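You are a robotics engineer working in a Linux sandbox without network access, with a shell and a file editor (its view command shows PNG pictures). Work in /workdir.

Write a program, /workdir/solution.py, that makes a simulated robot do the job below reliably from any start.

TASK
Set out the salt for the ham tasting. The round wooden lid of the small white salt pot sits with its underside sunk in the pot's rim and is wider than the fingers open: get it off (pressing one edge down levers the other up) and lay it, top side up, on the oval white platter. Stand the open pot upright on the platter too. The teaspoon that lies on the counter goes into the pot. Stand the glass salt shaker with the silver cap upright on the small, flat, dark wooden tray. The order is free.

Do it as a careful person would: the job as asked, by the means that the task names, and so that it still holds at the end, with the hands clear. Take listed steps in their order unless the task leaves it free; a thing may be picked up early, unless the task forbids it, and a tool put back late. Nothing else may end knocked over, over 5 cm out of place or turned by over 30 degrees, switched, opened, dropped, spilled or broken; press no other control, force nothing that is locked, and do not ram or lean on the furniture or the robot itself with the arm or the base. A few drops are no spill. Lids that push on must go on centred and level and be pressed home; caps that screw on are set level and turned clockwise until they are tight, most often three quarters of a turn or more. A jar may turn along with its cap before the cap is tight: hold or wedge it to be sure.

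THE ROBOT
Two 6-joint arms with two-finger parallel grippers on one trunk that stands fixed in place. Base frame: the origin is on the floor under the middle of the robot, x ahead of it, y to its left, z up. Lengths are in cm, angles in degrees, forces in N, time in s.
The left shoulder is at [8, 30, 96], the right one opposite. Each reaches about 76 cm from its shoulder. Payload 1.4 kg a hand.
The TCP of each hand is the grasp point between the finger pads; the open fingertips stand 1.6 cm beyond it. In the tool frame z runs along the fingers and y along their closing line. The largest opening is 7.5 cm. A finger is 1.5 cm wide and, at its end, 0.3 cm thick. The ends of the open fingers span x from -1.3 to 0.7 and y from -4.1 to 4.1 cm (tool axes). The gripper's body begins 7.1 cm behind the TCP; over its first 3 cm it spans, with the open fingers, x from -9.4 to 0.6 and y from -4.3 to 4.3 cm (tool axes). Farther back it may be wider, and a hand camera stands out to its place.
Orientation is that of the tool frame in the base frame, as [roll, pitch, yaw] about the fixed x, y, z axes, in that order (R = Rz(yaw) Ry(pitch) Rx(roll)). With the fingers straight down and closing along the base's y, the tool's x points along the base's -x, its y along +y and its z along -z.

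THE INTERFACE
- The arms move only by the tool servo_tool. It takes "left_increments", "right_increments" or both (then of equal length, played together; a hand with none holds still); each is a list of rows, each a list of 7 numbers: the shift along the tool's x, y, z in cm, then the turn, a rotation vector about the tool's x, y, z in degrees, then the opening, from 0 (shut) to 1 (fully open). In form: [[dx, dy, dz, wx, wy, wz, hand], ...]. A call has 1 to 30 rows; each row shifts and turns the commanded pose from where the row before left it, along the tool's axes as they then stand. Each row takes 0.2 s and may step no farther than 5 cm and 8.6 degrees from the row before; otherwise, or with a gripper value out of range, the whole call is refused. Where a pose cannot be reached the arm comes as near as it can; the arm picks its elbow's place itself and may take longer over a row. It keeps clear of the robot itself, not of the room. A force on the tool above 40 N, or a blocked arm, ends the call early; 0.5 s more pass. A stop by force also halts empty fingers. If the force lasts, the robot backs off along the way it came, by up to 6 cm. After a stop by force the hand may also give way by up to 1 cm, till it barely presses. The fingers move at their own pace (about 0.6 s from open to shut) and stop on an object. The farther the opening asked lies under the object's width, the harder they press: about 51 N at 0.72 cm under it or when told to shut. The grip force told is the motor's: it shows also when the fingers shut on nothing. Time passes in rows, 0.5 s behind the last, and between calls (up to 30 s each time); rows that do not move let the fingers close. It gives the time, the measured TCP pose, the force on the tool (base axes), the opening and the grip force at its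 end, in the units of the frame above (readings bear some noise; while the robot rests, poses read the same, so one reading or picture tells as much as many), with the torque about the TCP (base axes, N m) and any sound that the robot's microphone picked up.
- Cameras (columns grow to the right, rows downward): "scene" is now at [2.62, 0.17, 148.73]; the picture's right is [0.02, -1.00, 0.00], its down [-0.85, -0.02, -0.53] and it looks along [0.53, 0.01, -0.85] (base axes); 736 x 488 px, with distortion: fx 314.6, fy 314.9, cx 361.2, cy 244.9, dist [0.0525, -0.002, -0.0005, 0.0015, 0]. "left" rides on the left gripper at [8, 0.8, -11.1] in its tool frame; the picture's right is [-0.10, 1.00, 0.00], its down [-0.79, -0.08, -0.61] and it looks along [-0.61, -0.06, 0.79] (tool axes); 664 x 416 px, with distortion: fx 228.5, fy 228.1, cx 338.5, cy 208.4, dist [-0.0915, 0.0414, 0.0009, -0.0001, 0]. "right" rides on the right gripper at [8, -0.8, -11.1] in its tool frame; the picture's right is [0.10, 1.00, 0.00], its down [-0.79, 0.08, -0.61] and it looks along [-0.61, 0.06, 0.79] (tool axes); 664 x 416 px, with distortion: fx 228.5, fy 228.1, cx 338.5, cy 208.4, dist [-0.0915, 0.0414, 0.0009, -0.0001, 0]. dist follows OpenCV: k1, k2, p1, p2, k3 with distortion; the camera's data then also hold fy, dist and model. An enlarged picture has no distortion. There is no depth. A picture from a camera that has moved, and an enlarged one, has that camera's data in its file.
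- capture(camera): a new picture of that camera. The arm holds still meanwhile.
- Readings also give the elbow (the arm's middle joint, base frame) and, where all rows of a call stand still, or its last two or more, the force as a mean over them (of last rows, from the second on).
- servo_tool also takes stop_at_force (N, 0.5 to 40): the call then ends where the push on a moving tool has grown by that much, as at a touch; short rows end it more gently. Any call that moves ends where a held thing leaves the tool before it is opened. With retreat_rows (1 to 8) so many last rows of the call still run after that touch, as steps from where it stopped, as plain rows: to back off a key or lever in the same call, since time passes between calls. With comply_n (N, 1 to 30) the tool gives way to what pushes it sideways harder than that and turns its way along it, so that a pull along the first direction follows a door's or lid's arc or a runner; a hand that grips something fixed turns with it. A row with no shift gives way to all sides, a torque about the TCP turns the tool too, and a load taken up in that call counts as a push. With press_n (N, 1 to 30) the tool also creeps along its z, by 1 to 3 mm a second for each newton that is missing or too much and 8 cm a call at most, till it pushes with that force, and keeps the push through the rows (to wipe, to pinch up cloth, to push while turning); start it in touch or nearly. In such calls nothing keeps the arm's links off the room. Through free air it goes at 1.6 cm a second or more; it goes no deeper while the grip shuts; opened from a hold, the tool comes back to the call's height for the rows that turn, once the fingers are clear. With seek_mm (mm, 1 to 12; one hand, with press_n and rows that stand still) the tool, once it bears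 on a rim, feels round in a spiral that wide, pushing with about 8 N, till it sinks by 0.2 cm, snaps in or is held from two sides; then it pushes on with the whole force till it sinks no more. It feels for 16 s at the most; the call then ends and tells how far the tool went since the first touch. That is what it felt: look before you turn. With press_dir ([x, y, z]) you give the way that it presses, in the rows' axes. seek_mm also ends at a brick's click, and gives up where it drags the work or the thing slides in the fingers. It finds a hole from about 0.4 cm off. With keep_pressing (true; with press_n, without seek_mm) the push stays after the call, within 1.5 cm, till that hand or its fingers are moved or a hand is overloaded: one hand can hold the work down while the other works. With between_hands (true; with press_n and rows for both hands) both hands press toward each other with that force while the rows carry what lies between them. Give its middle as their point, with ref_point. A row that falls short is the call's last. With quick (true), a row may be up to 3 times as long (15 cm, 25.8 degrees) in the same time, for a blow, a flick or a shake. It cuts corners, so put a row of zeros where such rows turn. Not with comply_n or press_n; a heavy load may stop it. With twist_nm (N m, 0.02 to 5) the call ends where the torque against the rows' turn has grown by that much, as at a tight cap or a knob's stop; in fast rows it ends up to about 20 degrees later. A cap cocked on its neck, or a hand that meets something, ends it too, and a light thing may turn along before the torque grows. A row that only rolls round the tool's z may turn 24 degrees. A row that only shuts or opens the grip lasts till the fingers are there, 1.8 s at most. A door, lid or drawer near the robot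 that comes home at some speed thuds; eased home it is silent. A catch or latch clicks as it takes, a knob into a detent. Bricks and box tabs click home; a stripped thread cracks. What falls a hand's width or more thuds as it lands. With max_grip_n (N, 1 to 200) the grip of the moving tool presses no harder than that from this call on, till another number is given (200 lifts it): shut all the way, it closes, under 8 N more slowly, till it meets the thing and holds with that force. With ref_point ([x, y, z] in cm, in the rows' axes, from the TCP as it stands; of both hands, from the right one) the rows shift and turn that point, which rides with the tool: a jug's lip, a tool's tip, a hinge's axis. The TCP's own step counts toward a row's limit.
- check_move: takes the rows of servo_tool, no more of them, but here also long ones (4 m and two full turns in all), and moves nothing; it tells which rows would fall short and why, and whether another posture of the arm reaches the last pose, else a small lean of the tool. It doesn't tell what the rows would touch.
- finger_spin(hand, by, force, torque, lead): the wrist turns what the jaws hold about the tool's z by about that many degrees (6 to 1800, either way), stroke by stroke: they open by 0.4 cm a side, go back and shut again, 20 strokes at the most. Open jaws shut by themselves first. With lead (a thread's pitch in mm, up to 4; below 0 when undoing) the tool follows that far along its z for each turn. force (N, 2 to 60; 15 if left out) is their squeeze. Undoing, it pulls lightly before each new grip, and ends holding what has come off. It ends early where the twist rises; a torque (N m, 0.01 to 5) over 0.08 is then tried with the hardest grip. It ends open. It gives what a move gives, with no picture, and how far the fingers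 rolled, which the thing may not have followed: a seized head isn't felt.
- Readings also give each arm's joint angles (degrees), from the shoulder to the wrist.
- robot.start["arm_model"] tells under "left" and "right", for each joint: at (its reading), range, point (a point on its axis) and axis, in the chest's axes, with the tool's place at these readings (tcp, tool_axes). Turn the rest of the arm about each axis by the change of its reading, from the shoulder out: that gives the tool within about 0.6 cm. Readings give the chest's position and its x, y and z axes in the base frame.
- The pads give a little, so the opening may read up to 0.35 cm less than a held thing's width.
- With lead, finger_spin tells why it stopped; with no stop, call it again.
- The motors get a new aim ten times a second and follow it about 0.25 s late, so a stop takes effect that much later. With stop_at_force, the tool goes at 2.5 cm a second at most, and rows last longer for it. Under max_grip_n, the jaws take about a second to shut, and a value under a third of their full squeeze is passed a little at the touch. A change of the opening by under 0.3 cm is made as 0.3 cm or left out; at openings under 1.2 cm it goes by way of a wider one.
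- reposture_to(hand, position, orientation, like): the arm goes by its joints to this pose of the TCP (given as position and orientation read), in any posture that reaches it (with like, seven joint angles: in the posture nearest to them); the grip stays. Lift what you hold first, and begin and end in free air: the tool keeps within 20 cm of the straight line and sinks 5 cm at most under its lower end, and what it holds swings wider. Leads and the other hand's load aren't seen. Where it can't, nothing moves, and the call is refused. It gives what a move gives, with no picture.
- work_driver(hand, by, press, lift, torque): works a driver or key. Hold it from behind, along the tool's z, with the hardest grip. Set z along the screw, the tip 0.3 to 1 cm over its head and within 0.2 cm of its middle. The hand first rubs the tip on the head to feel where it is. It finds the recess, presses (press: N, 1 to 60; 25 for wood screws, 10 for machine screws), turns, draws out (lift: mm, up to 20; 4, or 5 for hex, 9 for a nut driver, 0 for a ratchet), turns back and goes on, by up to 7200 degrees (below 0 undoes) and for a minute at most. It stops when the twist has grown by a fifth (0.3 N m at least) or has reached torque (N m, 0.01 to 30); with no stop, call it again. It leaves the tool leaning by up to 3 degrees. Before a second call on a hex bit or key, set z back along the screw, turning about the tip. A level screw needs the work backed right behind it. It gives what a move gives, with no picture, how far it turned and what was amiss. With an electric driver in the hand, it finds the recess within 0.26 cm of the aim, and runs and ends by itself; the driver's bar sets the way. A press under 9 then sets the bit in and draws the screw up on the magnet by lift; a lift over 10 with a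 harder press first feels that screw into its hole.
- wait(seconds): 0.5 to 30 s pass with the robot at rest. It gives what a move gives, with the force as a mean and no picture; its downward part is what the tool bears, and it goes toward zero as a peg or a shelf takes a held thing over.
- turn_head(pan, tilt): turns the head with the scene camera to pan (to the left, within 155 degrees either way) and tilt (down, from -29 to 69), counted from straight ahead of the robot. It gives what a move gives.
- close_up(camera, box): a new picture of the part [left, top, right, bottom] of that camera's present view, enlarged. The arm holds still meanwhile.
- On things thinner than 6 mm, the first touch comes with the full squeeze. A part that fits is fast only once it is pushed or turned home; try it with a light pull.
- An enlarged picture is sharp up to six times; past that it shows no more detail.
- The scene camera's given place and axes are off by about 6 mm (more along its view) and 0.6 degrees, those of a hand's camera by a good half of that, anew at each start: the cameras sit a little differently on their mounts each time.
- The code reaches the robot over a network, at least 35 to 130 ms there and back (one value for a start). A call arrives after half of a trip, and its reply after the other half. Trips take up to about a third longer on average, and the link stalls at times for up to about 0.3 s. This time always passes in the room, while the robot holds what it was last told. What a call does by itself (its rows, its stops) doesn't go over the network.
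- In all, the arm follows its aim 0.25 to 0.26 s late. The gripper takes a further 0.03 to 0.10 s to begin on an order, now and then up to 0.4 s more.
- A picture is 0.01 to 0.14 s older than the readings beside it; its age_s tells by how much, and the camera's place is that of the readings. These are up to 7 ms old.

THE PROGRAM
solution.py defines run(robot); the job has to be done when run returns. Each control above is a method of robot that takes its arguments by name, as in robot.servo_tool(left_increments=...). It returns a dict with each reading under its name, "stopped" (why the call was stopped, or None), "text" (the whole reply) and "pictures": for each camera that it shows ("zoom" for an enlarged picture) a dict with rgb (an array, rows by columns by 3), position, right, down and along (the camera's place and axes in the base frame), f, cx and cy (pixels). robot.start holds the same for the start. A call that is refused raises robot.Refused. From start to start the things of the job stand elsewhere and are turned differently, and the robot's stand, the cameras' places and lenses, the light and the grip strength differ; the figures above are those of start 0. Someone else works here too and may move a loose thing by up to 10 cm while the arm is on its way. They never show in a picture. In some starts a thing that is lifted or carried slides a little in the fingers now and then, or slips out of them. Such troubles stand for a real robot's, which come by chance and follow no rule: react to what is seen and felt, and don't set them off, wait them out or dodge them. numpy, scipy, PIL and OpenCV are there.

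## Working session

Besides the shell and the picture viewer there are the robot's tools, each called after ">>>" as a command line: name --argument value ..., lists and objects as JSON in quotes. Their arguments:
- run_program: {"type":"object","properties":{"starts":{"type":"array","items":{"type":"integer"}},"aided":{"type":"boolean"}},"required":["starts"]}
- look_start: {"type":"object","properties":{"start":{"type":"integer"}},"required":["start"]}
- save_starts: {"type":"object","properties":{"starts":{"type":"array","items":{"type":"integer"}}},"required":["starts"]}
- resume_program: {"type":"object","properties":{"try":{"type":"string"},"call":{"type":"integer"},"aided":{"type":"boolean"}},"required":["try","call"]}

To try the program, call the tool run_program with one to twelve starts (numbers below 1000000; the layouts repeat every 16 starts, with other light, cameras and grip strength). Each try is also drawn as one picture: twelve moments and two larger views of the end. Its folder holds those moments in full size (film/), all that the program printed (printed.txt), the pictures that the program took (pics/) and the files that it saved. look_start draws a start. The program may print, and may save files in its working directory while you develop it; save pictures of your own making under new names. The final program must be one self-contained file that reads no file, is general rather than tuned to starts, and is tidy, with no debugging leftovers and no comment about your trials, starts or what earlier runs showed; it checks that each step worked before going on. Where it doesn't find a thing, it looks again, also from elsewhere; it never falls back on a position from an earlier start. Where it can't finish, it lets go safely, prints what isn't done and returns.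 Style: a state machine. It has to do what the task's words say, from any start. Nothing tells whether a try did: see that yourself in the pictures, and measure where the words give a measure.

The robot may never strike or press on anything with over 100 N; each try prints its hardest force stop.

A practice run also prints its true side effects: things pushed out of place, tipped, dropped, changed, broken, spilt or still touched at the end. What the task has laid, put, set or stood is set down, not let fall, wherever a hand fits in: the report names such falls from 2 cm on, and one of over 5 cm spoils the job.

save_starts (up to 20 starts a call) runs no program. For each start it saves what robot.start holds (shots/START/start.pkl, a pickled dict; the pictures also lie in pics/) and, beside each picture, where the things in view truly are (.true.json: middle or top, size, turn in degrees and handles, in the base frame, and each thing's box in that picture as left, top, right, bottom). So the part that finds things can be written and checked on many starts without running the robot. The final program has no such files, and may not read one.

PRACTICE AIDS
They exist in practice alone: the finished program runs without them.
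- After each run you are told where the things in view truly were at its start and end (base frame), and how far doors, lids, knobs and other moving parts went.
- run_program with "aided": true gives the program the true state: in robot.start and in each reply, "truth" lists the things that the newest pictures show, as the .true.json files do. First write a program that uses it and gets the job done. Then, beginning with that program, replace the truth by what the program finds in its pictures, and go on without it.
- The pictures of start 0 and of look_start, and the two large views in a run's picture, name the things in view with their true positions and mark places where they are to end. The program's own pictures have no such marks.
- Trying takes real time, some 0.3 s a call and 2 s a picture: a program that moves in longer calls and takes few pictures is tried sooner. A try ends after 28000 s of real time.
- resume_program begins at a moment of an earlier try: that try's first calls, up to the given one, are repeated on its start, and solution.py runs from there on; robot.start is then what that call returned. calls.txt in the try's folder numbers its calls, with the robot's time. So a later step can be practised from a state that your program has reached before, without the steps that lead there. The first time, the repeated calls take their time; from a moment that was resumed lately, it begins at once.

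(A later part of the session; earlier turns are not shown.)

```bash
cd /workdir && cat > dev/base.py <<'EOF'
import time
import numpy as np
import cv2
from scipy.spatial.transform import Rotation as Rot

R0 = np.array([[0., 0, 1], [0, 1, 0], [-1, 0, 0]])
SIDE = {'left': 1, 'right': -1}
def rot(axis, deg): return Rot.from_euler(axis, deg, degrees=True).as_matrix()
def tool(az, pitch, roll=0.):
    return Rot.from_euler('ZYX', [az, pitch, roll], degrees=True).as_matrix() @ R0
def ik(hand, p, R):
    s = SIDE[hand]
    w = p - 16.63 * R[:, 2] - 4.4 * R[:, 0] - np.array([6., 30 * s, 96])
    az = np.degrees(np.arctan2(w[1], w[0]))
    pitch, yaw, roll = Rot.from_matrix(rot('z', -az) @ R @ R0.T).as_euler('YZX', degrees=True)
    r = np.hypot(w[0], w[1]) - 2 - 7.4 * np.cos(np.radians(pitch))
    z = w[2] + 7.4 * np.sin(np.radians(pitch))
    d = np.hypot(r, z); a, b = 26.4, 25.22
    c = np.clip((d * d - a * a - b * b) / (2 * a * b), -1, 1)
    bend = np.arccos(c)
    q2 = np.degrees(np.arctan2(r, z) - np.arctan2(b * np.sin(bend), a + b * np.cos(bend)))
    q4 = np.degrees(bend) + 13.76
    q5 = pitch - q2 - q4 + 90
    return np.array([-s * az, q2, 0, q4, q5, 90 + s * yaw, -s * roll]), a + b - d
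def pose(rep, h):
    return np.array(rep[h + '_position']), Rot.from_euler('xyz', rep[h + '_orientation'], degrees=True).as_matrix()
def rows(p0, Ra, p1, Rb, g, step=3., turn=7., nmin=1):
    rv = Rot.from_matrix(Ra.T @ Rb).as_rotvec()
    n = int(max(nmin, np.ceil(np.linalg.norm(p1 - p0) / step), np.ceil(np.degrees(np.linalg.norm(rv)) / turn)))
    out = []
    for i in range(n):
        Ri = Ra @ Rot.from_rotvec(rv * i / n).as_matrix()
        out.append([*map(float, Ri.T @ (p1 - p0) / n), *map(float, np.degrees(rv) / n), float(g)])
    return out
def show(rep, h, tag=''):
    print(tag, 't', rep['time_s'], h, rep[h+'_position'], rep[h+'_orientation'], 'F', rep[h+'_wrist_force'], 'T', rep[h+'_torque'], 'gap', rep[h+'_finger_gap'], rep[h+'_grasp_force'], 'q', rep[h+'_joint angles'], rep['stopped'])
def project(pic, P):
    P = np.asarray(P, float) - pic['position']
    z = P @ pic['along']; x = P @ pic['right'] / z; y = P @ pic['down'] / z
    if 'dist' in pic:
        k1, k2, p1, p2, k3 = pic['dist']; r2 = x * x + y * y
        k = 1 + r2 * (k1 + r2 * (k2 + r2 * k3))
        x, y = x * k + 2 * p1 * x * y + p2 * (r2 + 2 * x * x), y * k + p1 * (r2 + 2 * y * y) + 2 * p2 * x * y
    return np.stack([pic['cx'] + pic['f'] * x, pic['cy'] + pic.get('fy', pic['f']) * y], -1)
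EOF
cat > dev/p1.py <<'EOF'
def run(robot):
    import os
    print(os.getcwd(), os.listdir('.'), os.path.exists('/workdir/dev'))
    rep = robot.start
    T = {t['name']: t for t in rep['truth']} if isinstance(rep['truth'], list) else rep['truth']
    print(T)
    h='left'
    show(rep,h)
    for k in range(3):
        t=time.time(); rep = robot.servo_tool(left_increments=[[0,0,0,0,0,0,1]]); show(rep,h,'zero %.2f'%(time.time()-t))
    print(rep['text'], list(rep['pictures']))
    rep = robot.servo_tool(left_increments=[[0,0,-3,0,0,0,1]]*4); show(rep,h,'up12')
    for k in range(3):
        rep = robot.servo_tool(left_increments=[[0,0,0,0,0,0,1]]); show(rep,h,'zero')
    for k in range(6):
        rep = robot.servo_tool(left_increments=[[0,0,-0.2,0,0,0,1]]); show(rep,h,'up.2')
    for k in range(6):
        rep = robot.servo_tool(left_increments=[[0,0,0.2,0,0,0,1]]); show(rep,h,'dn.2')
    for k in range(6):
        rep = robot.servo_tool(left_increments=[[0,0.2,0,0,0,0,1]]); show(rep,h,'y.2')
    for name,half in (('salt bowl',9),('teaspoon',9),('salt shaker',9),('mill tray',9),('serving platter',20)):
        c=np.array(T[name]['centre']); pic=robot.start['pictures']['scene']
        uv=project(pic,c); r=half*pic['f']/np.linalg.norm(c-pic['position'])*1.2
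        t=time.time()
        z=robot.close_up(camera='scene',box=[int(uv[0]-r*1.3),int(uv[1]-r),int(uv[0]+r*1.3),int(uv[1]+r)])
        print(name,time.time()-t,{k:(v if k!='rgb' else v.shape) for k,v in z['pictures']['zoom'].items()}, z['time_s'])
    c=np.array(T['salt bowl']['centre'])
    for tgt,R,g in ((c+[-14,0,12],tool(0,45,0),1),(c+[-14,0,6],tool(0,10,90),1),(c+[-11,0,3.5],tool(0,10,90),1),(c+[-11,0,3.5],tool(0,10,90),0)):
        print('ik',ik(h,tgt,R))
        p,Rm=pose(rep,h)
        rep=robot.servo_tool(left_increments=rows(p,Rm,tgt,R,g)); show(rep,h,str(tgt))
        robot.capture(camera='left'); robot.capture(camera='scene')
    robot.close_up(camera='left',box=[182,100,482,320])
    uv=project(pic,c+[-12,0,3])
    robot.close_up(camera='scene',box=[max(0,int(uv[0]-120)),int(uv[1]-80),int(uv[0]+120),int(uv[1]+80)])
EOF
cat dev/base.py dev/p1.py > solution.py
```

```text
(no output)
```

>>> run_program --starts '[0]' --aided true

```text
start 0: the program crashed; ended at 21 s after 26 calls; force stops 0; side effects: none; picture: runs/003_start0/film.png
truly, at the start (base frame, cm): salt bowl lid middle [50.0, 27.6, 96.4], turned -90.0 degrees; serving platter middle [69.5, 10.6, 91.4], turned -90.0 degrees; teaspoon middle [44.4, 5.5, 90.7], turned -119.0 degrees; salt bowl middle [50.0, 27.6, 93.0], turned -90.0 degrees; salt shaker middle [44.8, -12.3, 96.1], turned -1.0 degrees; mill tray middle [50.5, -24.0, 90.4], turned 7.0 degrees; salt shaker cap middle [44.8, -12.3, 102.6], turned -1.0 degrees
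truly, at the end (base frame, cm): salt bowl lid middle [50.0, 27.6, 96.4], turned -90.0 degrees; serving platter middle [69.5, 10.6, 91.4], turned -90.0 degrees; teaspoon middle [44.4, 5.5, 90.7], turned -119.0 degrees; salt bowl middle [50.0, 27.6, 93.0], turned -90.0 degrees; salt shaker middle [44.8, -12.3, 96.1], turned -1.0 degrees; mill tray middle [50.5, -24.0, 90.4], turned 7.0 degrees; salt shaker cap middle [44.8, -12.3, 102.6], turned -1.0 degrees; hob four zone key middle [45.8, 63.8, 90.6], slid to -0.0 (shut 0.0, open 0.2)
truly, parts that move: hob four zone key slides from 0 (shut) to 2 (open) mm: -0 at the start, -0 to -0 on the way, -0 at the end
0.1 q [0.3, 4.1, 0.0, 92.5, 83.2, 90.3, -0.3] None
dn.2 t 11.8 left [30.61, 29.94, 101.43] [179.7, 0.2, 179.3] F [-1.5, 0.1, -1.7] T [-0.01, 0.02, 0.04] gap 7.5 0.1 q [0.4, 4.1, 0.0, 92.5, 83.2, 90.3, -0.3] None
dn.2 t 12.7 left [30.72, 29.91, 101.36] [179.7, 0.5, 179.3] F [1.4, 0.8, 2.5] T [0.02, 0.06, -0.01] gap 7.5 0.0 q [0.4, 4.1, 0.0, 92.7, 82.7, 90.3, -0.3] None
dn.2 t 13.4 left [30.65, 29.93, 101.09] [179.7, 0.3, 179.3] F [1.9, 0.6, 1.4] T [0.05, 0.03, -0.04] gap 7.5 0.1 q [0.4, 4.1, 0.0, 93.3, 82.4, 90.3, -0.3] None
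dn.2 t 14.2 left [30.7, 29.92, 100.99] [179.7, 0.3, 179.3] F [2.1, 0.3, 1.5] T [-0.01, 0.02, -0.01] gap 7.5 0.1 q [0.4, 4.1, 0.0, 93.5, 82.1, 90.3, -0.3] None
dn.2 t 15.0 left [30.73, 29.92, 100.8] [179.7, 0.4, 179.3] F [2.1, 0.4, 2.3] T [0.04, 0.04, -0.02] gap 7.5 0.0 q [0.4, 4.1, 0.0, 93.9, 81.6, 90.3, -0.3] None
dn.2 t 15.8 left [30.65, 29.91, 100.46] [179.7, 0.2, 179.3] F [2.7, 0.1, 1.6] T [0.0, 0.05, -0.01] gap 7.5 0.0 q [0.4, 4.0, 0.0, 94.7, 81.0, 90.3, -0.3] None
y.2 t 16.6 left [30.65, 29.99, 100.47] [179.7, 0.1, 179.4] F [0.4, -1.7, 0.5] T [0.0, 0.04, 0.05] gap 7.5 0.1 q [0.3, 4.0, 0.0, 94.8, 81.1, 90.3, -0.3] None
y.2 t 17.4 left [30.64, 30.23, 100.46] [179.7, 0.1, 179.5] F [2.2, -1.1, 1.7] T [0.01, 0.04, 0.04] gap 7.5 0.1 q [-0.2, 4.0, 0.0, 94.8, 81.0, 90.3, -0.8] None
y.2 t 18.2 left [30.66, 30.4, 100.47] [179.7, 0.1, 179.5] F [1.8, -0.8, 1.1] T [0.03, 0.02, 0.09] gap 7.5 0.0 q [-0.5, 4.0, 0.0, 94.8, 81.0, 90.3, -1.0] None
y.2 t 19.0 left [30.64, 30.61, 100.46] [179.7, 0.1, 179.6] F [1.8, -1.0, 0.5] T [0.05, 0.04, 0.02] gap 7.5 0.0 q [-1.0, 4.0, 0.0, 94.8, 81.0, 90.3, -1.4] None
y.2 t 19.8 left [30.64, 30.77, 100.46] [179.7, 0.1, 179.5] F [1.8, -0.7, 0.8] T [-0.01, 0.04, 0.05] gap 7.5 0.0 q [-1.3, 4.0, 0.0, 94.8, 81.0, 90.3, -1.7] None
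y.2 t 20.6 left [30.63, 30.96, 100.46] [179.7, 0.1, 179.5] F [1.5, -0.5, 1.4] T [-0.01, 0.05, 0.02] gap 7.5 0.1 q [-1.7, 4.0, 0.0, 94.8, 81.0, 90.3, -2.2] None
Traceback (most recent call last):
  File "solution.py", line 70, in run
    print(name,time.time()-t,{k:(v if k!='rgb' else v.shape) for k,v in z['pictures']['zoom'].items()}, z['time_s'])
                                                                                                        ~^^^^^^^^^^
KeyError: 'time_s'
```

```bash
cd /workdir && head -c 7000 runs/003_start0/printed.txt | cut -c1-600; ls -R runs/003_start0 | head -40; cat runs/003_start0/calls.txt | head
```

```text
/workdir/runs/003_start0 ['.link', 'solution.py', 'printed.txt', 'pics'] True
{'salt bowl lid': {'name': 'salt bowl lid', 'centre': [50.0, 27.6, 96.4], 'size': [12.4, 12.4, 1.6], 'yaw': -90.0, 'tilt': 0, 'foot_top_z': [95.6, 97.2]}, 'serving platter': {'name': 'serving platter', 'centre': [69.5, 10.6, 91.4], 'size': [36.0, 24.6, 2.8], 'yaw': -90.0, 'tilt': 0, 'foot_top_z': [90.0, 92.8]}, 'teaspoon': {'name': 'teaspoon', 'centre': [44.4, 5.5, 90.7], 'size': [14.0, 2.9, 1.4], 'yaw': -119.0, 'tilt': 0, 'foot_top_z': [90.0, 91.4], 'handles': [[45.3, 7.2, 90.7]]}, 'salt bowl': {'name': 'salt bowl', 'centre': [50.0, 27.6, 93.0], 'size': [12.0, 11.7, 6.0], 'yaw': -90.0, 'tilt'
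 t 0.0 left [30.7, 29.99, 88.49] [179.7, 0.4, 179.4] F [1.2, -0.3, -0.7] T [-0.01, -0.01, -0.01] gap 7.5 0.0 q [0.3, 7.9, 0.0, 118.3, 53.4, 90.3, -0.3] None
zero 0.99 t 0.9 left [30.7, 29.97, 88.49] [179.7, 0.4, 179.3] F [0.3, -0.1, 1.4] T [-0.01, 0.0, -0.03] gap 7.5 0.2 q [0.3, 7.9, 0.0, 118.3, 53.4, 90.3, -0.3] None
zero 0.79 t 1.6 left [30.7, 29.97, 88.49] [179.7, 0.4, 179.3] F [-0.1, 0.2, 0.6] T [0.04, 0.03, -0.02] gap 7.5 0.0 q [0.3, 7.9, 0.0, 118.3, 53.4, 90.3, -0.3] None
zero 0.72 t 2.5 left [30.7, 29.97, 88.49] [179.7, 0.4, 179.3] F [-0.6, 0.0, -0.8] T [0.02, 0.03, 0.01] gap 7.5 0.1 q [0.3, 7.9, 0.0, 118.3, 53.4, 90.3, -0.3] None
time_s: 2.5
left_position: [30.7, 29.97, 88.49]
left_orientation: [179.7, 0.4, 179.3]
left_wrist_force: [-0.6, 0.0, -0.8]
left_mean force: [0.35, 0.03, 0.27]
left_torque: [0.02, 0.03, 0.01]
left_finger_gap: 7.5
left_grasp_force: 0.1
left_joint angles: [0.3, 7.9, 0.0, 118.3, 53.4, 90.3, -0.3]
left_elbow: [11.6, 30.0, 122.2]
right_position: [30.62, -29.9, 88.4]
right_orientation: [179.7, 0.1, -179.7]
right_wrist_force: [-0.7, 0.4, -0.3]
right_mean force: [-0.11, -0.33, -0.08]
right_torque: [-0.01, 0.02, 0.0]
right_finger_gap: 7.5
right_grasp_force: 0.0
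right_joint angles: [0.1, 8.0, 0.0, 118.4, 53.5, 89.7, -0.2]
right_elbow: [11.7, -30.01, 122.1]
left joints allow a turn about the tool's z of: [120.0, -120.0]
chest position: [0.0, -0.01, 96.0]
chest axes: [[1.0, 0.0, 0.0], [0.0, 1.0, 0.0], [0.0, 0.0, 1.0]]
head pan, tilt: [1.3, 57.8] []
up12 t 3.8 left [30.44, 29.9, 99.99] [179.7, -0.5, 179.2] F [-0.5, -0.4, -2.7] T [0.01, -0.05, -0.01] gap 7.5 0.1 q [0.5, 4.1, 0.0, 96.0, 80.5, 90.3, -0.3] None
zero t 4.6 left [30.46, 29.91, 100.0] [179.7, -0.4, 179.3] F [0.2, 0.6, -2.1] T [0.01, 0.01, -0.03] gap 7.5 0.0 q [0.5, 4.0, 0.0, 95.9, 80.4, 90.3, -0.3] None
zero t 5.4 left [30.46, 29.91, 100.0] [179.7, -0.4, 179.3] F [-0.4, 1.1, -2.2] T [-0.03, -0.01, -0.03] gap 7.5 0.1 q [0.5, 4.0, 0.0, 95.9, 80.4, 90.3, -0.3] None
zero t 6.2 left [30.46, 29.91, 100.0] [179.7, -0.4, 179.3] F [0.5, -0.1, -2.6] T [0.0, -0.05, -0.03] gap 7.5 0.1 q [0.5, 4.0, 0.0, 95.9, 80.4, 90.3, -0.3] None
up.2 t 7.0 left [30.5, 29.95, 100.31] [179.7, -0.3, 179.3] F [-2.9, 0.6, -3.4] T [-0.01, -0.07, -0.04] gap 7.5 0.1 q [0.4, 4.1, 0.0, 95.2, 81.0, 90.3, -0.3] None
up.2 t 7.8 left [30.5, 29.92, 100.54] [179.7, -0.2, 179.3] F [1.0, 0.3, -0.1] T [-0.01, -0.06, 0.01] gap 7.5 0.0 q [0.4, 4.0, 0.0, 94.7, 81.5, 90.3, -0.3] None
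up.2 t 8.6 left [30.52, 29.93, 100.76] [179.7, -0.1, 179.3] F [-1.5, 0.2, -2.2] T [0.03, -0.06, 0.0] gap 7.5 0.0 q [0.4, 4.1, 0.0, 94.2, 81.9, 90.3, -0.3] None
up.2 t 9.4 left [30.53, 29.92, 100.99] [179.7, 0.0, 179.3] F [-1.8, -0.1, -1.9] T [0.03, -0.06, 0.01] gap 7.5 0.1 q [0.4, 4.1, 0.0, 93.6, 82.3, 90.3, -0.3] None
up.2 t 10.2 left [30.55, 29.96, 101.22] [179.7, 0.0, 179.3] F [-3.4, -0.5, -2.8] T [-0.02, -0.02, -0.02] gap 7.5 0.1 q [0.4, 4.1, 0.0, 93.1, 82.8, 90.3, -0.3] None
up.2 t 11.0 left [30.59, 29.96, 101.43] [179.7, 0.2, 179.4] F [-2.1, 0.0, -1.9] T [-0.03, -0.03, 0.03] gap 7.5 0.1 q [0.3, 4.1, 0.0, 92.5, 83.2, 90.3, -0.3] None
dn.2 t 11.8 left [30.61, 29.94, 101.43] [179.7, 0.2, 179.3] F [-1.5, 0.1, -1.7] T [-0.01, 0.02, 0.04] gap 7.5 0.1 q [0.4, 4.1, 0.0, 92.5, 83.2, 90.3, -0.3] None
dn.2 t 12.7 left [30.72, 29.91, 101.36] [179.7, 0.5, 179.3] F [1.4, 0.8, 2.5] T [0.02, 0.06, -0.01] gap 7.5 0.0 q [0.4, 4.1, 0.0, 92.7, 82.7, 90.3, -0.3] None
dn.2 t 13.4 left [30.65, 29.93, 101.09] [179.7, 0.3, 179.3] F [1.9, 0.6, 1.4] T [0.05, 0.03, -0.04] gap 7.5 0.1 q [0.4, 4.1, 0.0, 93.3, 82.4, 90.3, -0.3] None
dn.2 t 14.2 left [30.7, 29.92, 100.99] [179.7, 0.3, 179.3] F [2.1, 0.3, 1.5] T [-0.01, 0.02, -0.01] gap 7.5 0.1 q [0.4, 4.1, 0.0, 93.5, 82.1, 90.3, -0.3] None
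dn.2 t 15.0 left [30.73, 29.92, 100.8] [179.7, 0.4, 179.3] F [2.1, 0.4, 2.3] T [0.04, 0.04, -0.02] gap 7.5 0.0 q [0.4, 4.1, 0.0, 93.9, 81.6, 90.3, -0.3] None
dn.2 t 15.8 left [30.65, 29.91, 100.46] [179.7, 0.2, 179.3] F [2.7, 0.1, 1.6] T [0.0, 0.05, -0.01] gap 7.5 0.0 q [0.4, 4.0, 0.0, 94.7, 81.0, 90.3, -0.3] None
y.2 t 16.6 left [30.65, 29.99, 100.47] [179.7, 0.1, 179.4] F [0.4, -1.7, 0.5] T [0.0, 0.04, 0.05] gap 7.5 0.1 q [0.3, 4.0, 0.0, 94.8, 81.1, 90.3, -0.3] None
y.2 t 17.4 left [30.64, 30.23, 100.46] [179.7, 0.1, 179.5] F [2.2, -1.1, 1.7] T [0.01, 0.04, 0.04] gap 7.5 0.1 q [-0.2, 4.0, 0.0, 94.8, 81.0, 90.3, -0.8] None
y.2 t 18.2 left [30.66, 30.4, 100.47] [179.7, 0.1, 179.5] F [1.8, -0.8, 1.1] T [0.03, 0.02, 0.09] gap 7.5 0.0 q [-0.5, 4.0, 0.0, 94.8, 81.0, 90.3, -1.0] None
y.2 t 19.0 left [30.64, 30.61, 100.46] [179.7, 0.1, 179.6] F [1.8, -1.0, 0.5] T [0.05, 0.04, 0.02] gap 7.5 0.0 q [-1.0, 4.0, 0.0, 94.8, 81.0, 90.3, -1.4] None
y.2 t 19.8 left [30.64, 30.77, 100.46] [179.7, 0.1, 179.5] F [1.8, -0.7, 0.8] T [-0.01, 0.04, 0.05] gap 7.5 0.0 q [-1.3, 4.0, 0.0, 94.8, 81.0, 90.3, -1.7] None
y.2 t 20.6 left [30.63, 30.96, 100.46] [179.7, 0.1, 179.5] F [1.5, -0.5, 1.4] T [-0.01, 0.05, 0.02] gap 7.5 0.1 q [-1.7, 4.0, 0.0, 94.8, 81.0, 90.3, -2.2] None
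Traceback (most recent call last):
  File "solution.py", line 70, in run
    print(name,time.time()-t,{k:(v if k!='rgb' else v.shape) for k,v in z['pictures']['zoom'].items()}, z['time_s'])
                                                                                                        ~^^^^^^^^^^
KeyError: 'time_s'
runs/003_start0:
calls.txt
film
film.png
pics
printed.txt
solution.py

runs/003_start0/film:
00_0s.png
01_0s.png
02_5s.png
03_5s.png
04_5s.png
05_11s.png
06_11s.png
07_17s.png
08_17s.png
09_17s.png
10_21s.png
11_21s.png

runs/003_start0/pics:
000_left.json
000_left.png
000_right.json
000_right.png
000_scene.json
000_scene.png
029_zoom.json
029_zoom.png
1 0.9 s servo_tool
2 1.6 s servo_tool
3 2.5 s servo_tool
4 3.8 s servo_tool
5 4.6 s servo_tool
6 5.4 s servo_tool
7 6.2 s servo_tool
8 7.0 s servo_tool
9 7.8 s servo_tool
10 8.6 s servo_tool
```

```bash
cd /workdir && cat > dev/p1.py <<'EOF'
def run(robot):
    rep = robot.start
    T = {t['name']: t for t in rep['truth']}
    h='left'
    rep = robot.servo_tool(left_increments=[[0,0,-3,0,0,0,1]]*4+[[0,3,0,0,0,0,1]]*5); show(rep,h,'up12')
    for name,half in (('salt bowl',9),('teaspoon',9),('salt shaker',9),('mill tray',9),('serving platter',20)):
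        c=np.array(T[name]['centre']); pic=robot.start['pictures']['scene']
        uv=project(pic,c); r=half*pic['f']/np.linalg.norm(c-pic['position'])*1.2
        t=time.time()
        z=robot.close_up(camera='scene',box=[int(uv[0]-r*1.3),int(uv[1]-r),int(uv[0]+r*1.3),int(uv[1]+r)])
        print(name,time.time()-t,{k:(v if k!='rgb' else v.shape) for k,v in z['pictures']['zoom'].items()}, list(z))
    c=np.array(T['salt bowl']['centre'])
    for tgt,R,g in ((c+[-14,0,12],tool(0,45,0),1),(c+[-14,0,6],tool(0,10,90),1),(c+[-9,0,3.5],tool(0,10,90),1),(c+[-9,0,3.5],tool(0,10,90),0)):
        print('ik',ik(h,tgt,R))
        p,Rm=pose(rep,h)
        rep=robot.servo_tool(left_increments=rows(p,Rm,tgt,R,g)); show(rep,h,str(tgt))
        z=robot.capture(camera='left'); robot.capture(camera='scene')
    print(list(z), z['text'])
    robot.close_up(camera='left',box=[182,100,482,320])
    uv=project(pic,c+[-12,0,3])
    robot.close_up(camera='scene',box=[max(0,int(uv[0]-120)),int(uv[1]-80),int(uv[0]+120),int(uv[1]+80)])
EOF
cat dev/base.py dev/p1.py > solution.py
cat > dev/mont.py <<'EOF'
import sys,cv2,numpy as np,os
# usage: mont.py out cols width files...
out,cols,w=sys.argv[1],int(sys.argv[2]),int(sys.argv[3]); fs=sys.argv[4:]
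ims=[]
for f in fs:
    im=cv2.imread(f); im=cv2.resize(im,(w,int(im.shape[0]*w/im.shape[1])),interpolation=cv2.INTER_AREA)
    cv2.putText(im,'/'.join(f.split('/')[-3:]).replace('pics/','').replace('.png',''),(4,14),0,.45,(0,255,255),1); ims.append(im)
h=max(i.shape[0] for i in ims)
ims=[np.pad(i,((0,h-i.shape[0]),(0,0),(0,0))) for i in ims]
while len(ims)%cols: ims.append(np.zeros_like(ims[0]))
cv2.imwrite(out,np.vstack([np.hstack(ims[i:i+cols]) for i in range(0,len(ims),cols)]))
EOF
```

```text
(no output)
```

>>> run_program --starts '[0]' --aided true

```text
start 0: the program ran to its end; ended at 12 s after 20 calls; force stops 0; side effects: none; picture: runs/004_start0/film.png
truly, at the start (base frame, cm): salt bowl lid middle [50.0, 27.6, 96.4], turned -90.0 degrees; serving platter middle [69.5, 10.6, 91.4], turned -90.0 degrees; teaspoon middle [44.4, 5.5, 90.7], turned -119.0 degrees; salt bowl middle [50.0, 27.6, 93.0], turned -90.0 degrees; salt shaker middle [44.8, -12.3, 96.1], turned -1.0 degrees; mill tray middle [50.5, -24.0, 90.4], turned 7.0 degrees; salt shaker cap middle [44.8, -12.3, 102.6], turned -1.0 degrees
truly, at the end (base frame, cm): salt bowl lid middle [50.0, 27.6, 96.4], turned -90.0 degrees; serving platter middle [69.5, 10.6, 91.4], turned -90.0 degrees; teaspoon middle [44.4, 5.5, 90.7], turned -119.0 degrees; salt bowl middle [50.0, 27.6, 93.0], turned -90.0 degrees; salt shaker middle [44.8, -12.3, 96.1], turned -1.0 degrees; mill tray middle [50.5, -24.0, 90.4], turned 7.0 degrees; salt shaker cap middle [44.8, -12.3, 102.6], turned -1.0 degrees; hob four zone key middle [45.8, 63.8, 90.6], slid to -0.0 (shut 0.0, open 0.2); hob three zone key middle [45.8, 67.8, 90.6], slid to -0.0 (shut 0.0, open 0.2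); spoon rest middle [81.3, 38.5, 91.0], turned -90.0 degrees; hob two zone key middle [45.8, 71.8, 90.6], slid to -0.0 (shut 0.0, open 0.2)
truly, parts that move: hob four zone key slides from 0 (shut) to 2 (open) mm: -0 at the start, -0 to -0 on the way, -0 at the end; hob three zone key slides from 0 (shut) to 2 (open) mm: -0 at the start, -0 to -0 on the way, -0 at the end; hob two zone key slides from 0 (shut) to 2 (open) mm: -0 at the start, -0 to -0 on the way, -0 at the end
es']
salt shaker 0.6603636741638184 {'position': array([  2.62,   0.17, 148.73]), 'right': array([ 0.0233, -0.9997,  0.    ]), 'down': array([-0.8455, -0.0197, -0.5336]), 'along': array([ 0.5334,  0.0125, -0.8458]), 'f': 1553.4, 'cx': 58.8, 'cy': 416.9, 'age_s': 0.04, 'rgb': (486, 736, 3)} ['stopped', 'text', '4.94 times; it has an f, cx and cy of its own', 'truth', 'pictures']
mill tray 0.7162001132965088 {'position': array([  2.62,   0.17, 148.73]), 'right': array([ 0.0233, -0.9997,  0.    ]), 'down': array([-0.8455, -0.0197, -0.5336]), 'along': array([ 0.5334,  0.0124, -0.8458]), 'f': 1812.0, 'cx': -239.1, 'cy': 462.8, 'age_s': 0.02, 'rgb': (486, 736, 3)} ['stopped', 'text', '5.76 times; it has an f, cx and cy of its own', 'truth', 'pictures']
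serving platter 0.7357051372528076 {'position': array([  2.62,   0.17, 148.73]), 'right': array([ 0.0233, -0.9997,  0.    ]), 'down': array([-0.8455, -0.0197, -0.5336]), 'along': array([ 0.5334,  0.0124, -0.8458]), 'f': 917.9, 'cx': 464.9, 'cy': 526.4, 'age_s': 0.021, 'rgb': (486, 736, 3)} ['stopped', 'text', '2.92 times; it has an f, cx and cy of its own', 'truth', 'pictures']
ik (array([  6.41319694, -23.36980765,   0.        , 115.96081776,
        42.58882422,  94.53007006,   4.54429606]), np.float64(19.19182793535453))
[ 36.   27.6 105. ] t 4.9 left [36.13, 27.36, 104.89] [-179.1, 44.4, 180.0] F [0.3, 2.0, 0.0] T [-0.02, 0.07, -0.08] gap 7.5 0.0 q [6.3, -22.6, 0.0, 115.4, 42.9, 93.5, 4.5] None
ik (array([ 26.5269378 , -33.29962225,   0.        , 172.8433241 ,
       -38.39505621, 116.09325069, -85.04599863]), np.float64(42.178332408731016))
[36.  27.6 99. ] t 8.5 left [36.14, 27.66, 99.02] [99.3, 0.1, 90.7] F [-1.4, 0.7, 2.2] T [0.03, 0.09, 0.0] gap 7.5 0.1 q [26.7, -31.5, 0.0, 173.0, -41.0, 117.0, -85.1] None
ik (array([ 20.05950404,  -5.65313046,   0.        , 167.97844712,
       -61.69379978, 109.74198105, -86.37189913]), np.float64(40.046626075984804))
[41.  27.6 96.5] t 9.7 left [40.87, 27.54, 96.73] [99.4, 0.5, 89.7] F [-4.8, 0.9, 2.1] T [-0.04, -0.03, 0.05] gap 7.5 0.2 q [20.1, -6.2, 0.0, 168.4, -62.2, 109.5, -86.2] None
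ik (array([ 20.05950404,  -5.65313046,   0.        , 167.97844712,
       -61.69379978, 109.74198105, -86.37189913]), np.float64(40.046626075984804))
[41.  27.6 96.5] t 11.2 left [40.97, 27.64, 96.15] [100.9, -0.6, 89.9] F [-2.6, -0.1, -1.2] T [-0.04, -0.05, 0.01] gap 0.0 36.1 q [20.0, -5.7, 0.0, 167.9, -60.7, 109.6, -86.7] None
['stopped', 'text', 'taken', 'truth', 'pictures'] taken
```

```bash
cd /workdir/runs/004_start0; ls pics/*.png; python3 ../../dev/mont.py /tmp/a.png 2 736 $(ls pics/*zoom.png | head -6); python3 ../../dev/mont.py /tmp/b.png 2 664 $(ls pics/*left.png | tail -4) $(ls pics/*scene.png | tail -1) $(ls pics/*zoom.png | tail -1)
```

```text
pics/000_left.png
pics/000_right.png
pics/000_scene.png
pics/002_zoom.png
pics/003_zoom.png
pics/004_zoom.png
pics/005_zoom.png
pics/006_zoom.png
pics/008_left.png
pics/009_scene.png
pics/011_left.png
pics/012_scene.png
pics/014_left.png
pics/015_scene.png
pics/017_left.png
pics/018_scene.png
pics/019_zoom.png
pics/020_zoom.png
```

View /tmp/a.png

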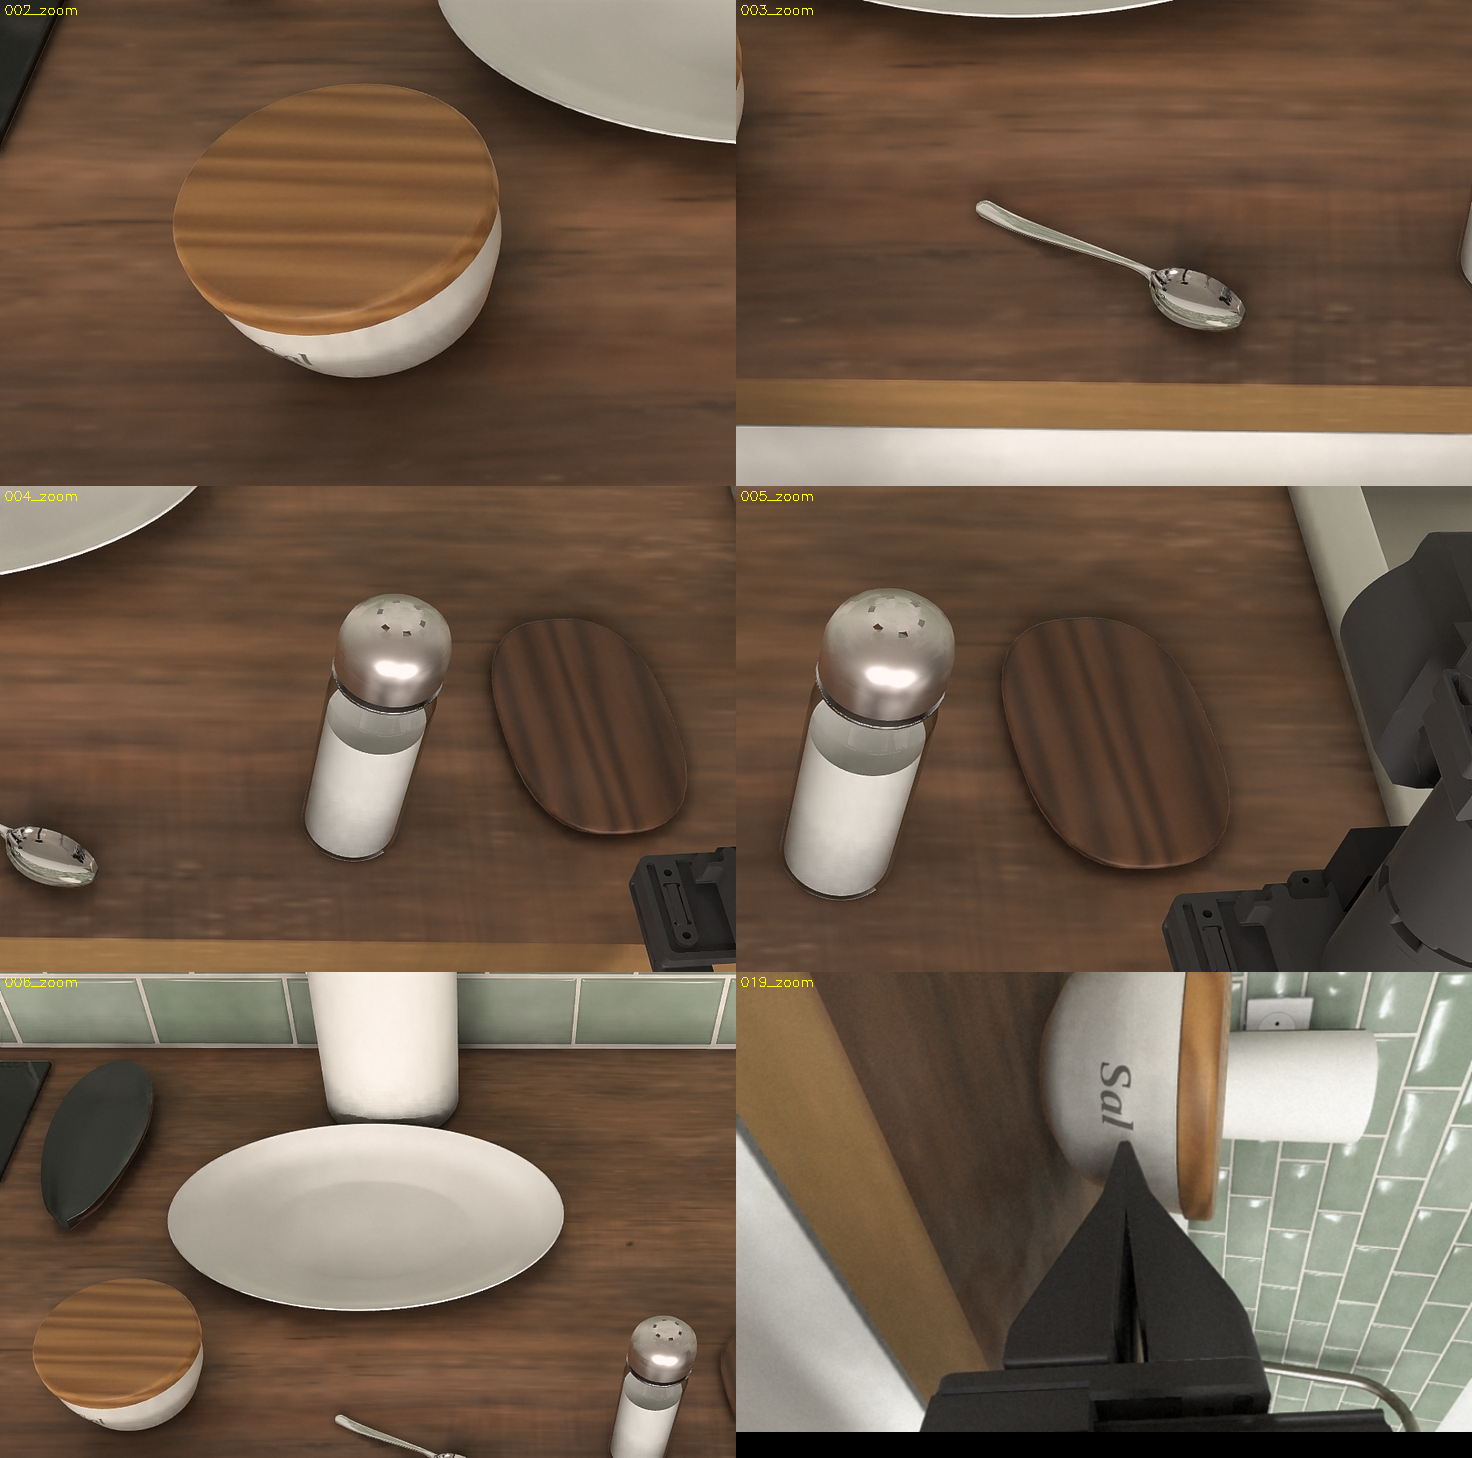

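View /tmp/b.png

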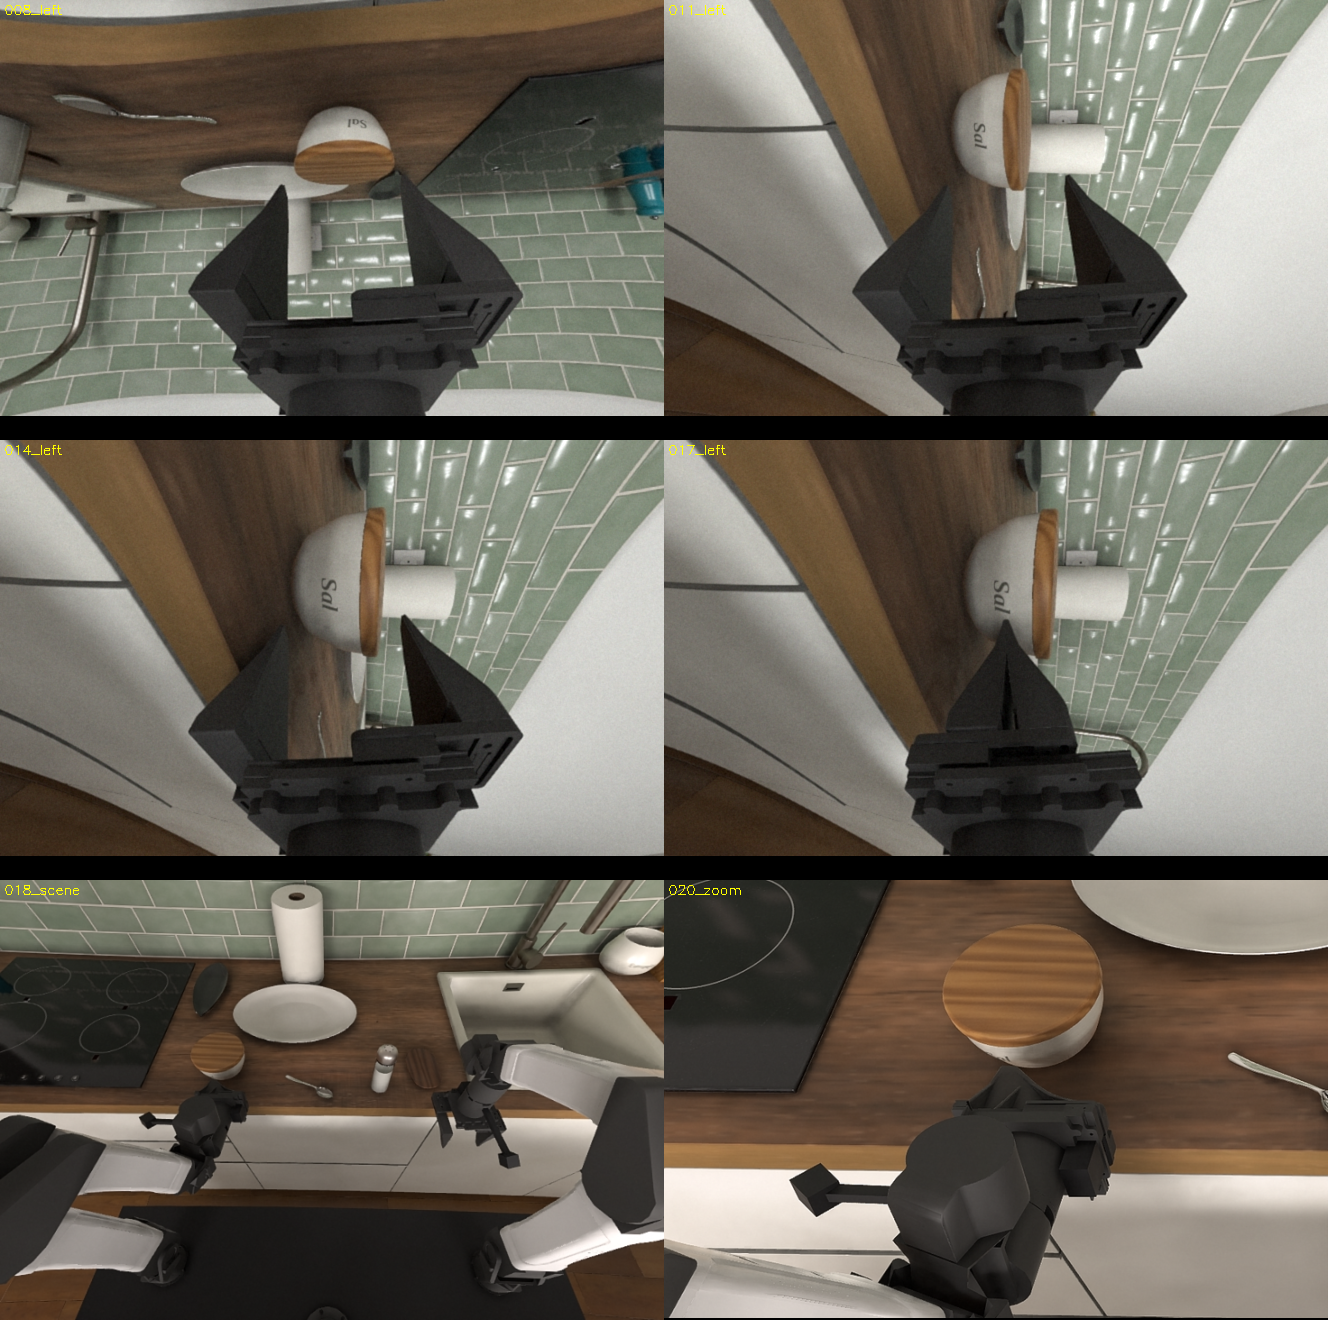

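View /workdir/runs/004_start0/film.png

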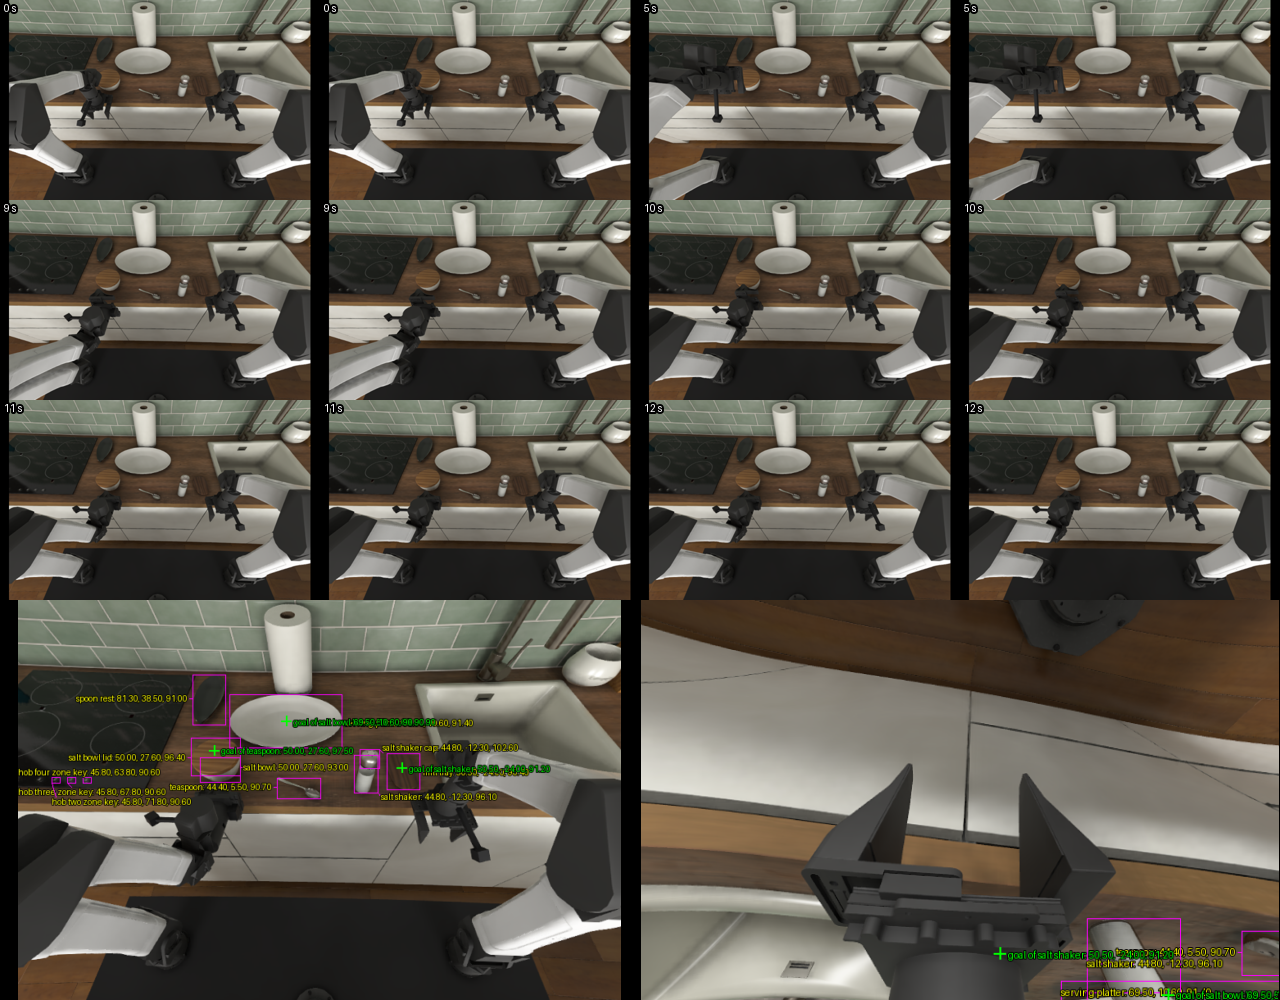

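```bash
cd /workdir && cat > dev/x.py <<'EOF'
import sys; sys.path.insert(0,'/workdir/dev')
from base import *
np.set_printoptions(precision=2,suppress=True,linewidth=200)
class X:
    def __init__(s,robot):
        s.r=robot; s.rep=robot.start
        if 'left_position' not in s.rep: s.rep=robot.wait(seconds=.5)
        s.cmd={h:pose(s.rep,h) for h in SIDE}; s.g={h:(0 if s.rep[h+'_grasp_force']>4 else s.rep[h+'_finger_gap']/7.5) for h in SIDE}
        s.T={}; s.upd(robot.start)
    def upd(s,rep):
        for t in rep.get('truth',[]): s.T[t['name']]=t
    def c(s,n): return np.array(s.T[n]['centre'])
    def tr(s,*ns):
        return ' | '.join('%s %s tilt %s yaw %s'%(n,s.T[n]['centre'],s.T[n]['tilt'],s.T[n]['yaw']) for n in ns)
    def go(s,h,p=None,R=None,g=None,step=3.,turn=7.,nmin=1,tag=None,**kw):
        p0,Ra=s.cmd[h]
        p=p0 if p is None else np.array(p,float); R=Ra if R is None else R
        if g is not None: s.g[h]=min(1,g)
        rs=rows(p0,Ra,p,R,s.g[h],step,turn,nmin)
        for i in range(0,len(rs),30):
            s.rep=s.r.servo_tool(**{h+'_increments':rs[i:i+30]},**kw); s.upd(s.rep)
            if s.rep['stopped']: break
        s.cmd[h]=pose(s.rep,h) if s.rep['stopped'] else (p,R)
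        if tag is not None:
            r=s.rep
            print(tag,h[0],'cmd',p,'at',r[h+'_position'],r[h+'_orientation'],'F',r.get(h+'_mean force',r[h+'_wrist_force']),'gap',r[h+'_finger_gap'],r[h+'_grasp_force'],r['stopped'] or '', r.get('sound',''))
        return s.rep
    def by(s,h,d,**kw): return s.go(h,s.cmd[h][0]+np.array(d,float),**kw)
    def cap(s,cam):
        z=s.r.capture(camera=cam); s.upd(z); return z['pictures'][cam]
    def zoom(s,cam,c,half,pic=None):
        pic=pic or s.cap(cam)
        uv=project(pic,c); r=half*pic['f']/np.linalg.norm(c-pic['position'])
        H,W=pic['rgb'].shape[:2]
        z=s.r.close_up(camera=cam,box=[int(max(0,uv[0]-r*1.5)),int(max(0,uv[1]-r)),int(min(W,uv[0]+r*1.5)),int(min(H,uv[1]+r))]); s.upd(z)
        return z['pictures']['zoom']
EOF
cat > solution.py <<'EOF'
import sys; sys.path.insert(0,'/workdir/dev')
from x import *
def run(robot):
    x=X(robot); c=x.c('salt bowl lid'); print(c)
    x.by('left',[0,0,14]); x.by('right',[-3,0,14])
    x.go('right',[30,-15,110],tool(10,30,45))
    x.go('right',c+[-12,-11,1],tool(20,12,90),tag='view'); print(ik('right',*x.cmd['right']))
    pr=x.cap('right')
    for r in (5.0,5.6,6.0):
        x.go('left',c+[0,r,7],tool(0,80,0),g=0,tag='above',max_grip_n=10)
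        x.go('left',c+[0,r,3.4],tag='near')
        x.cap('left')
        for k in range(8):
            x.by('left',[0,0,-.5],tag='r%.1f k%d'%(r,k),nmin=2); print('     ',x.tr('salt bowl lid','salt bowl'))
            if k in(2,5,7): x.zoom('right',c+[0,0,-1],8,pr)
            if x.T['salt bowl']['tilt']>6 or x.T['salt bowl lid']['tilt']>25: x.zoom('right',c+[0,0,-1],8,pr); break
        x.go('left',c+[0,r,5],step=.5,tag='up'); print('     ',x.tr('salt bowl lid','salt bowl'))
EOF
```

```text
(no output)
```

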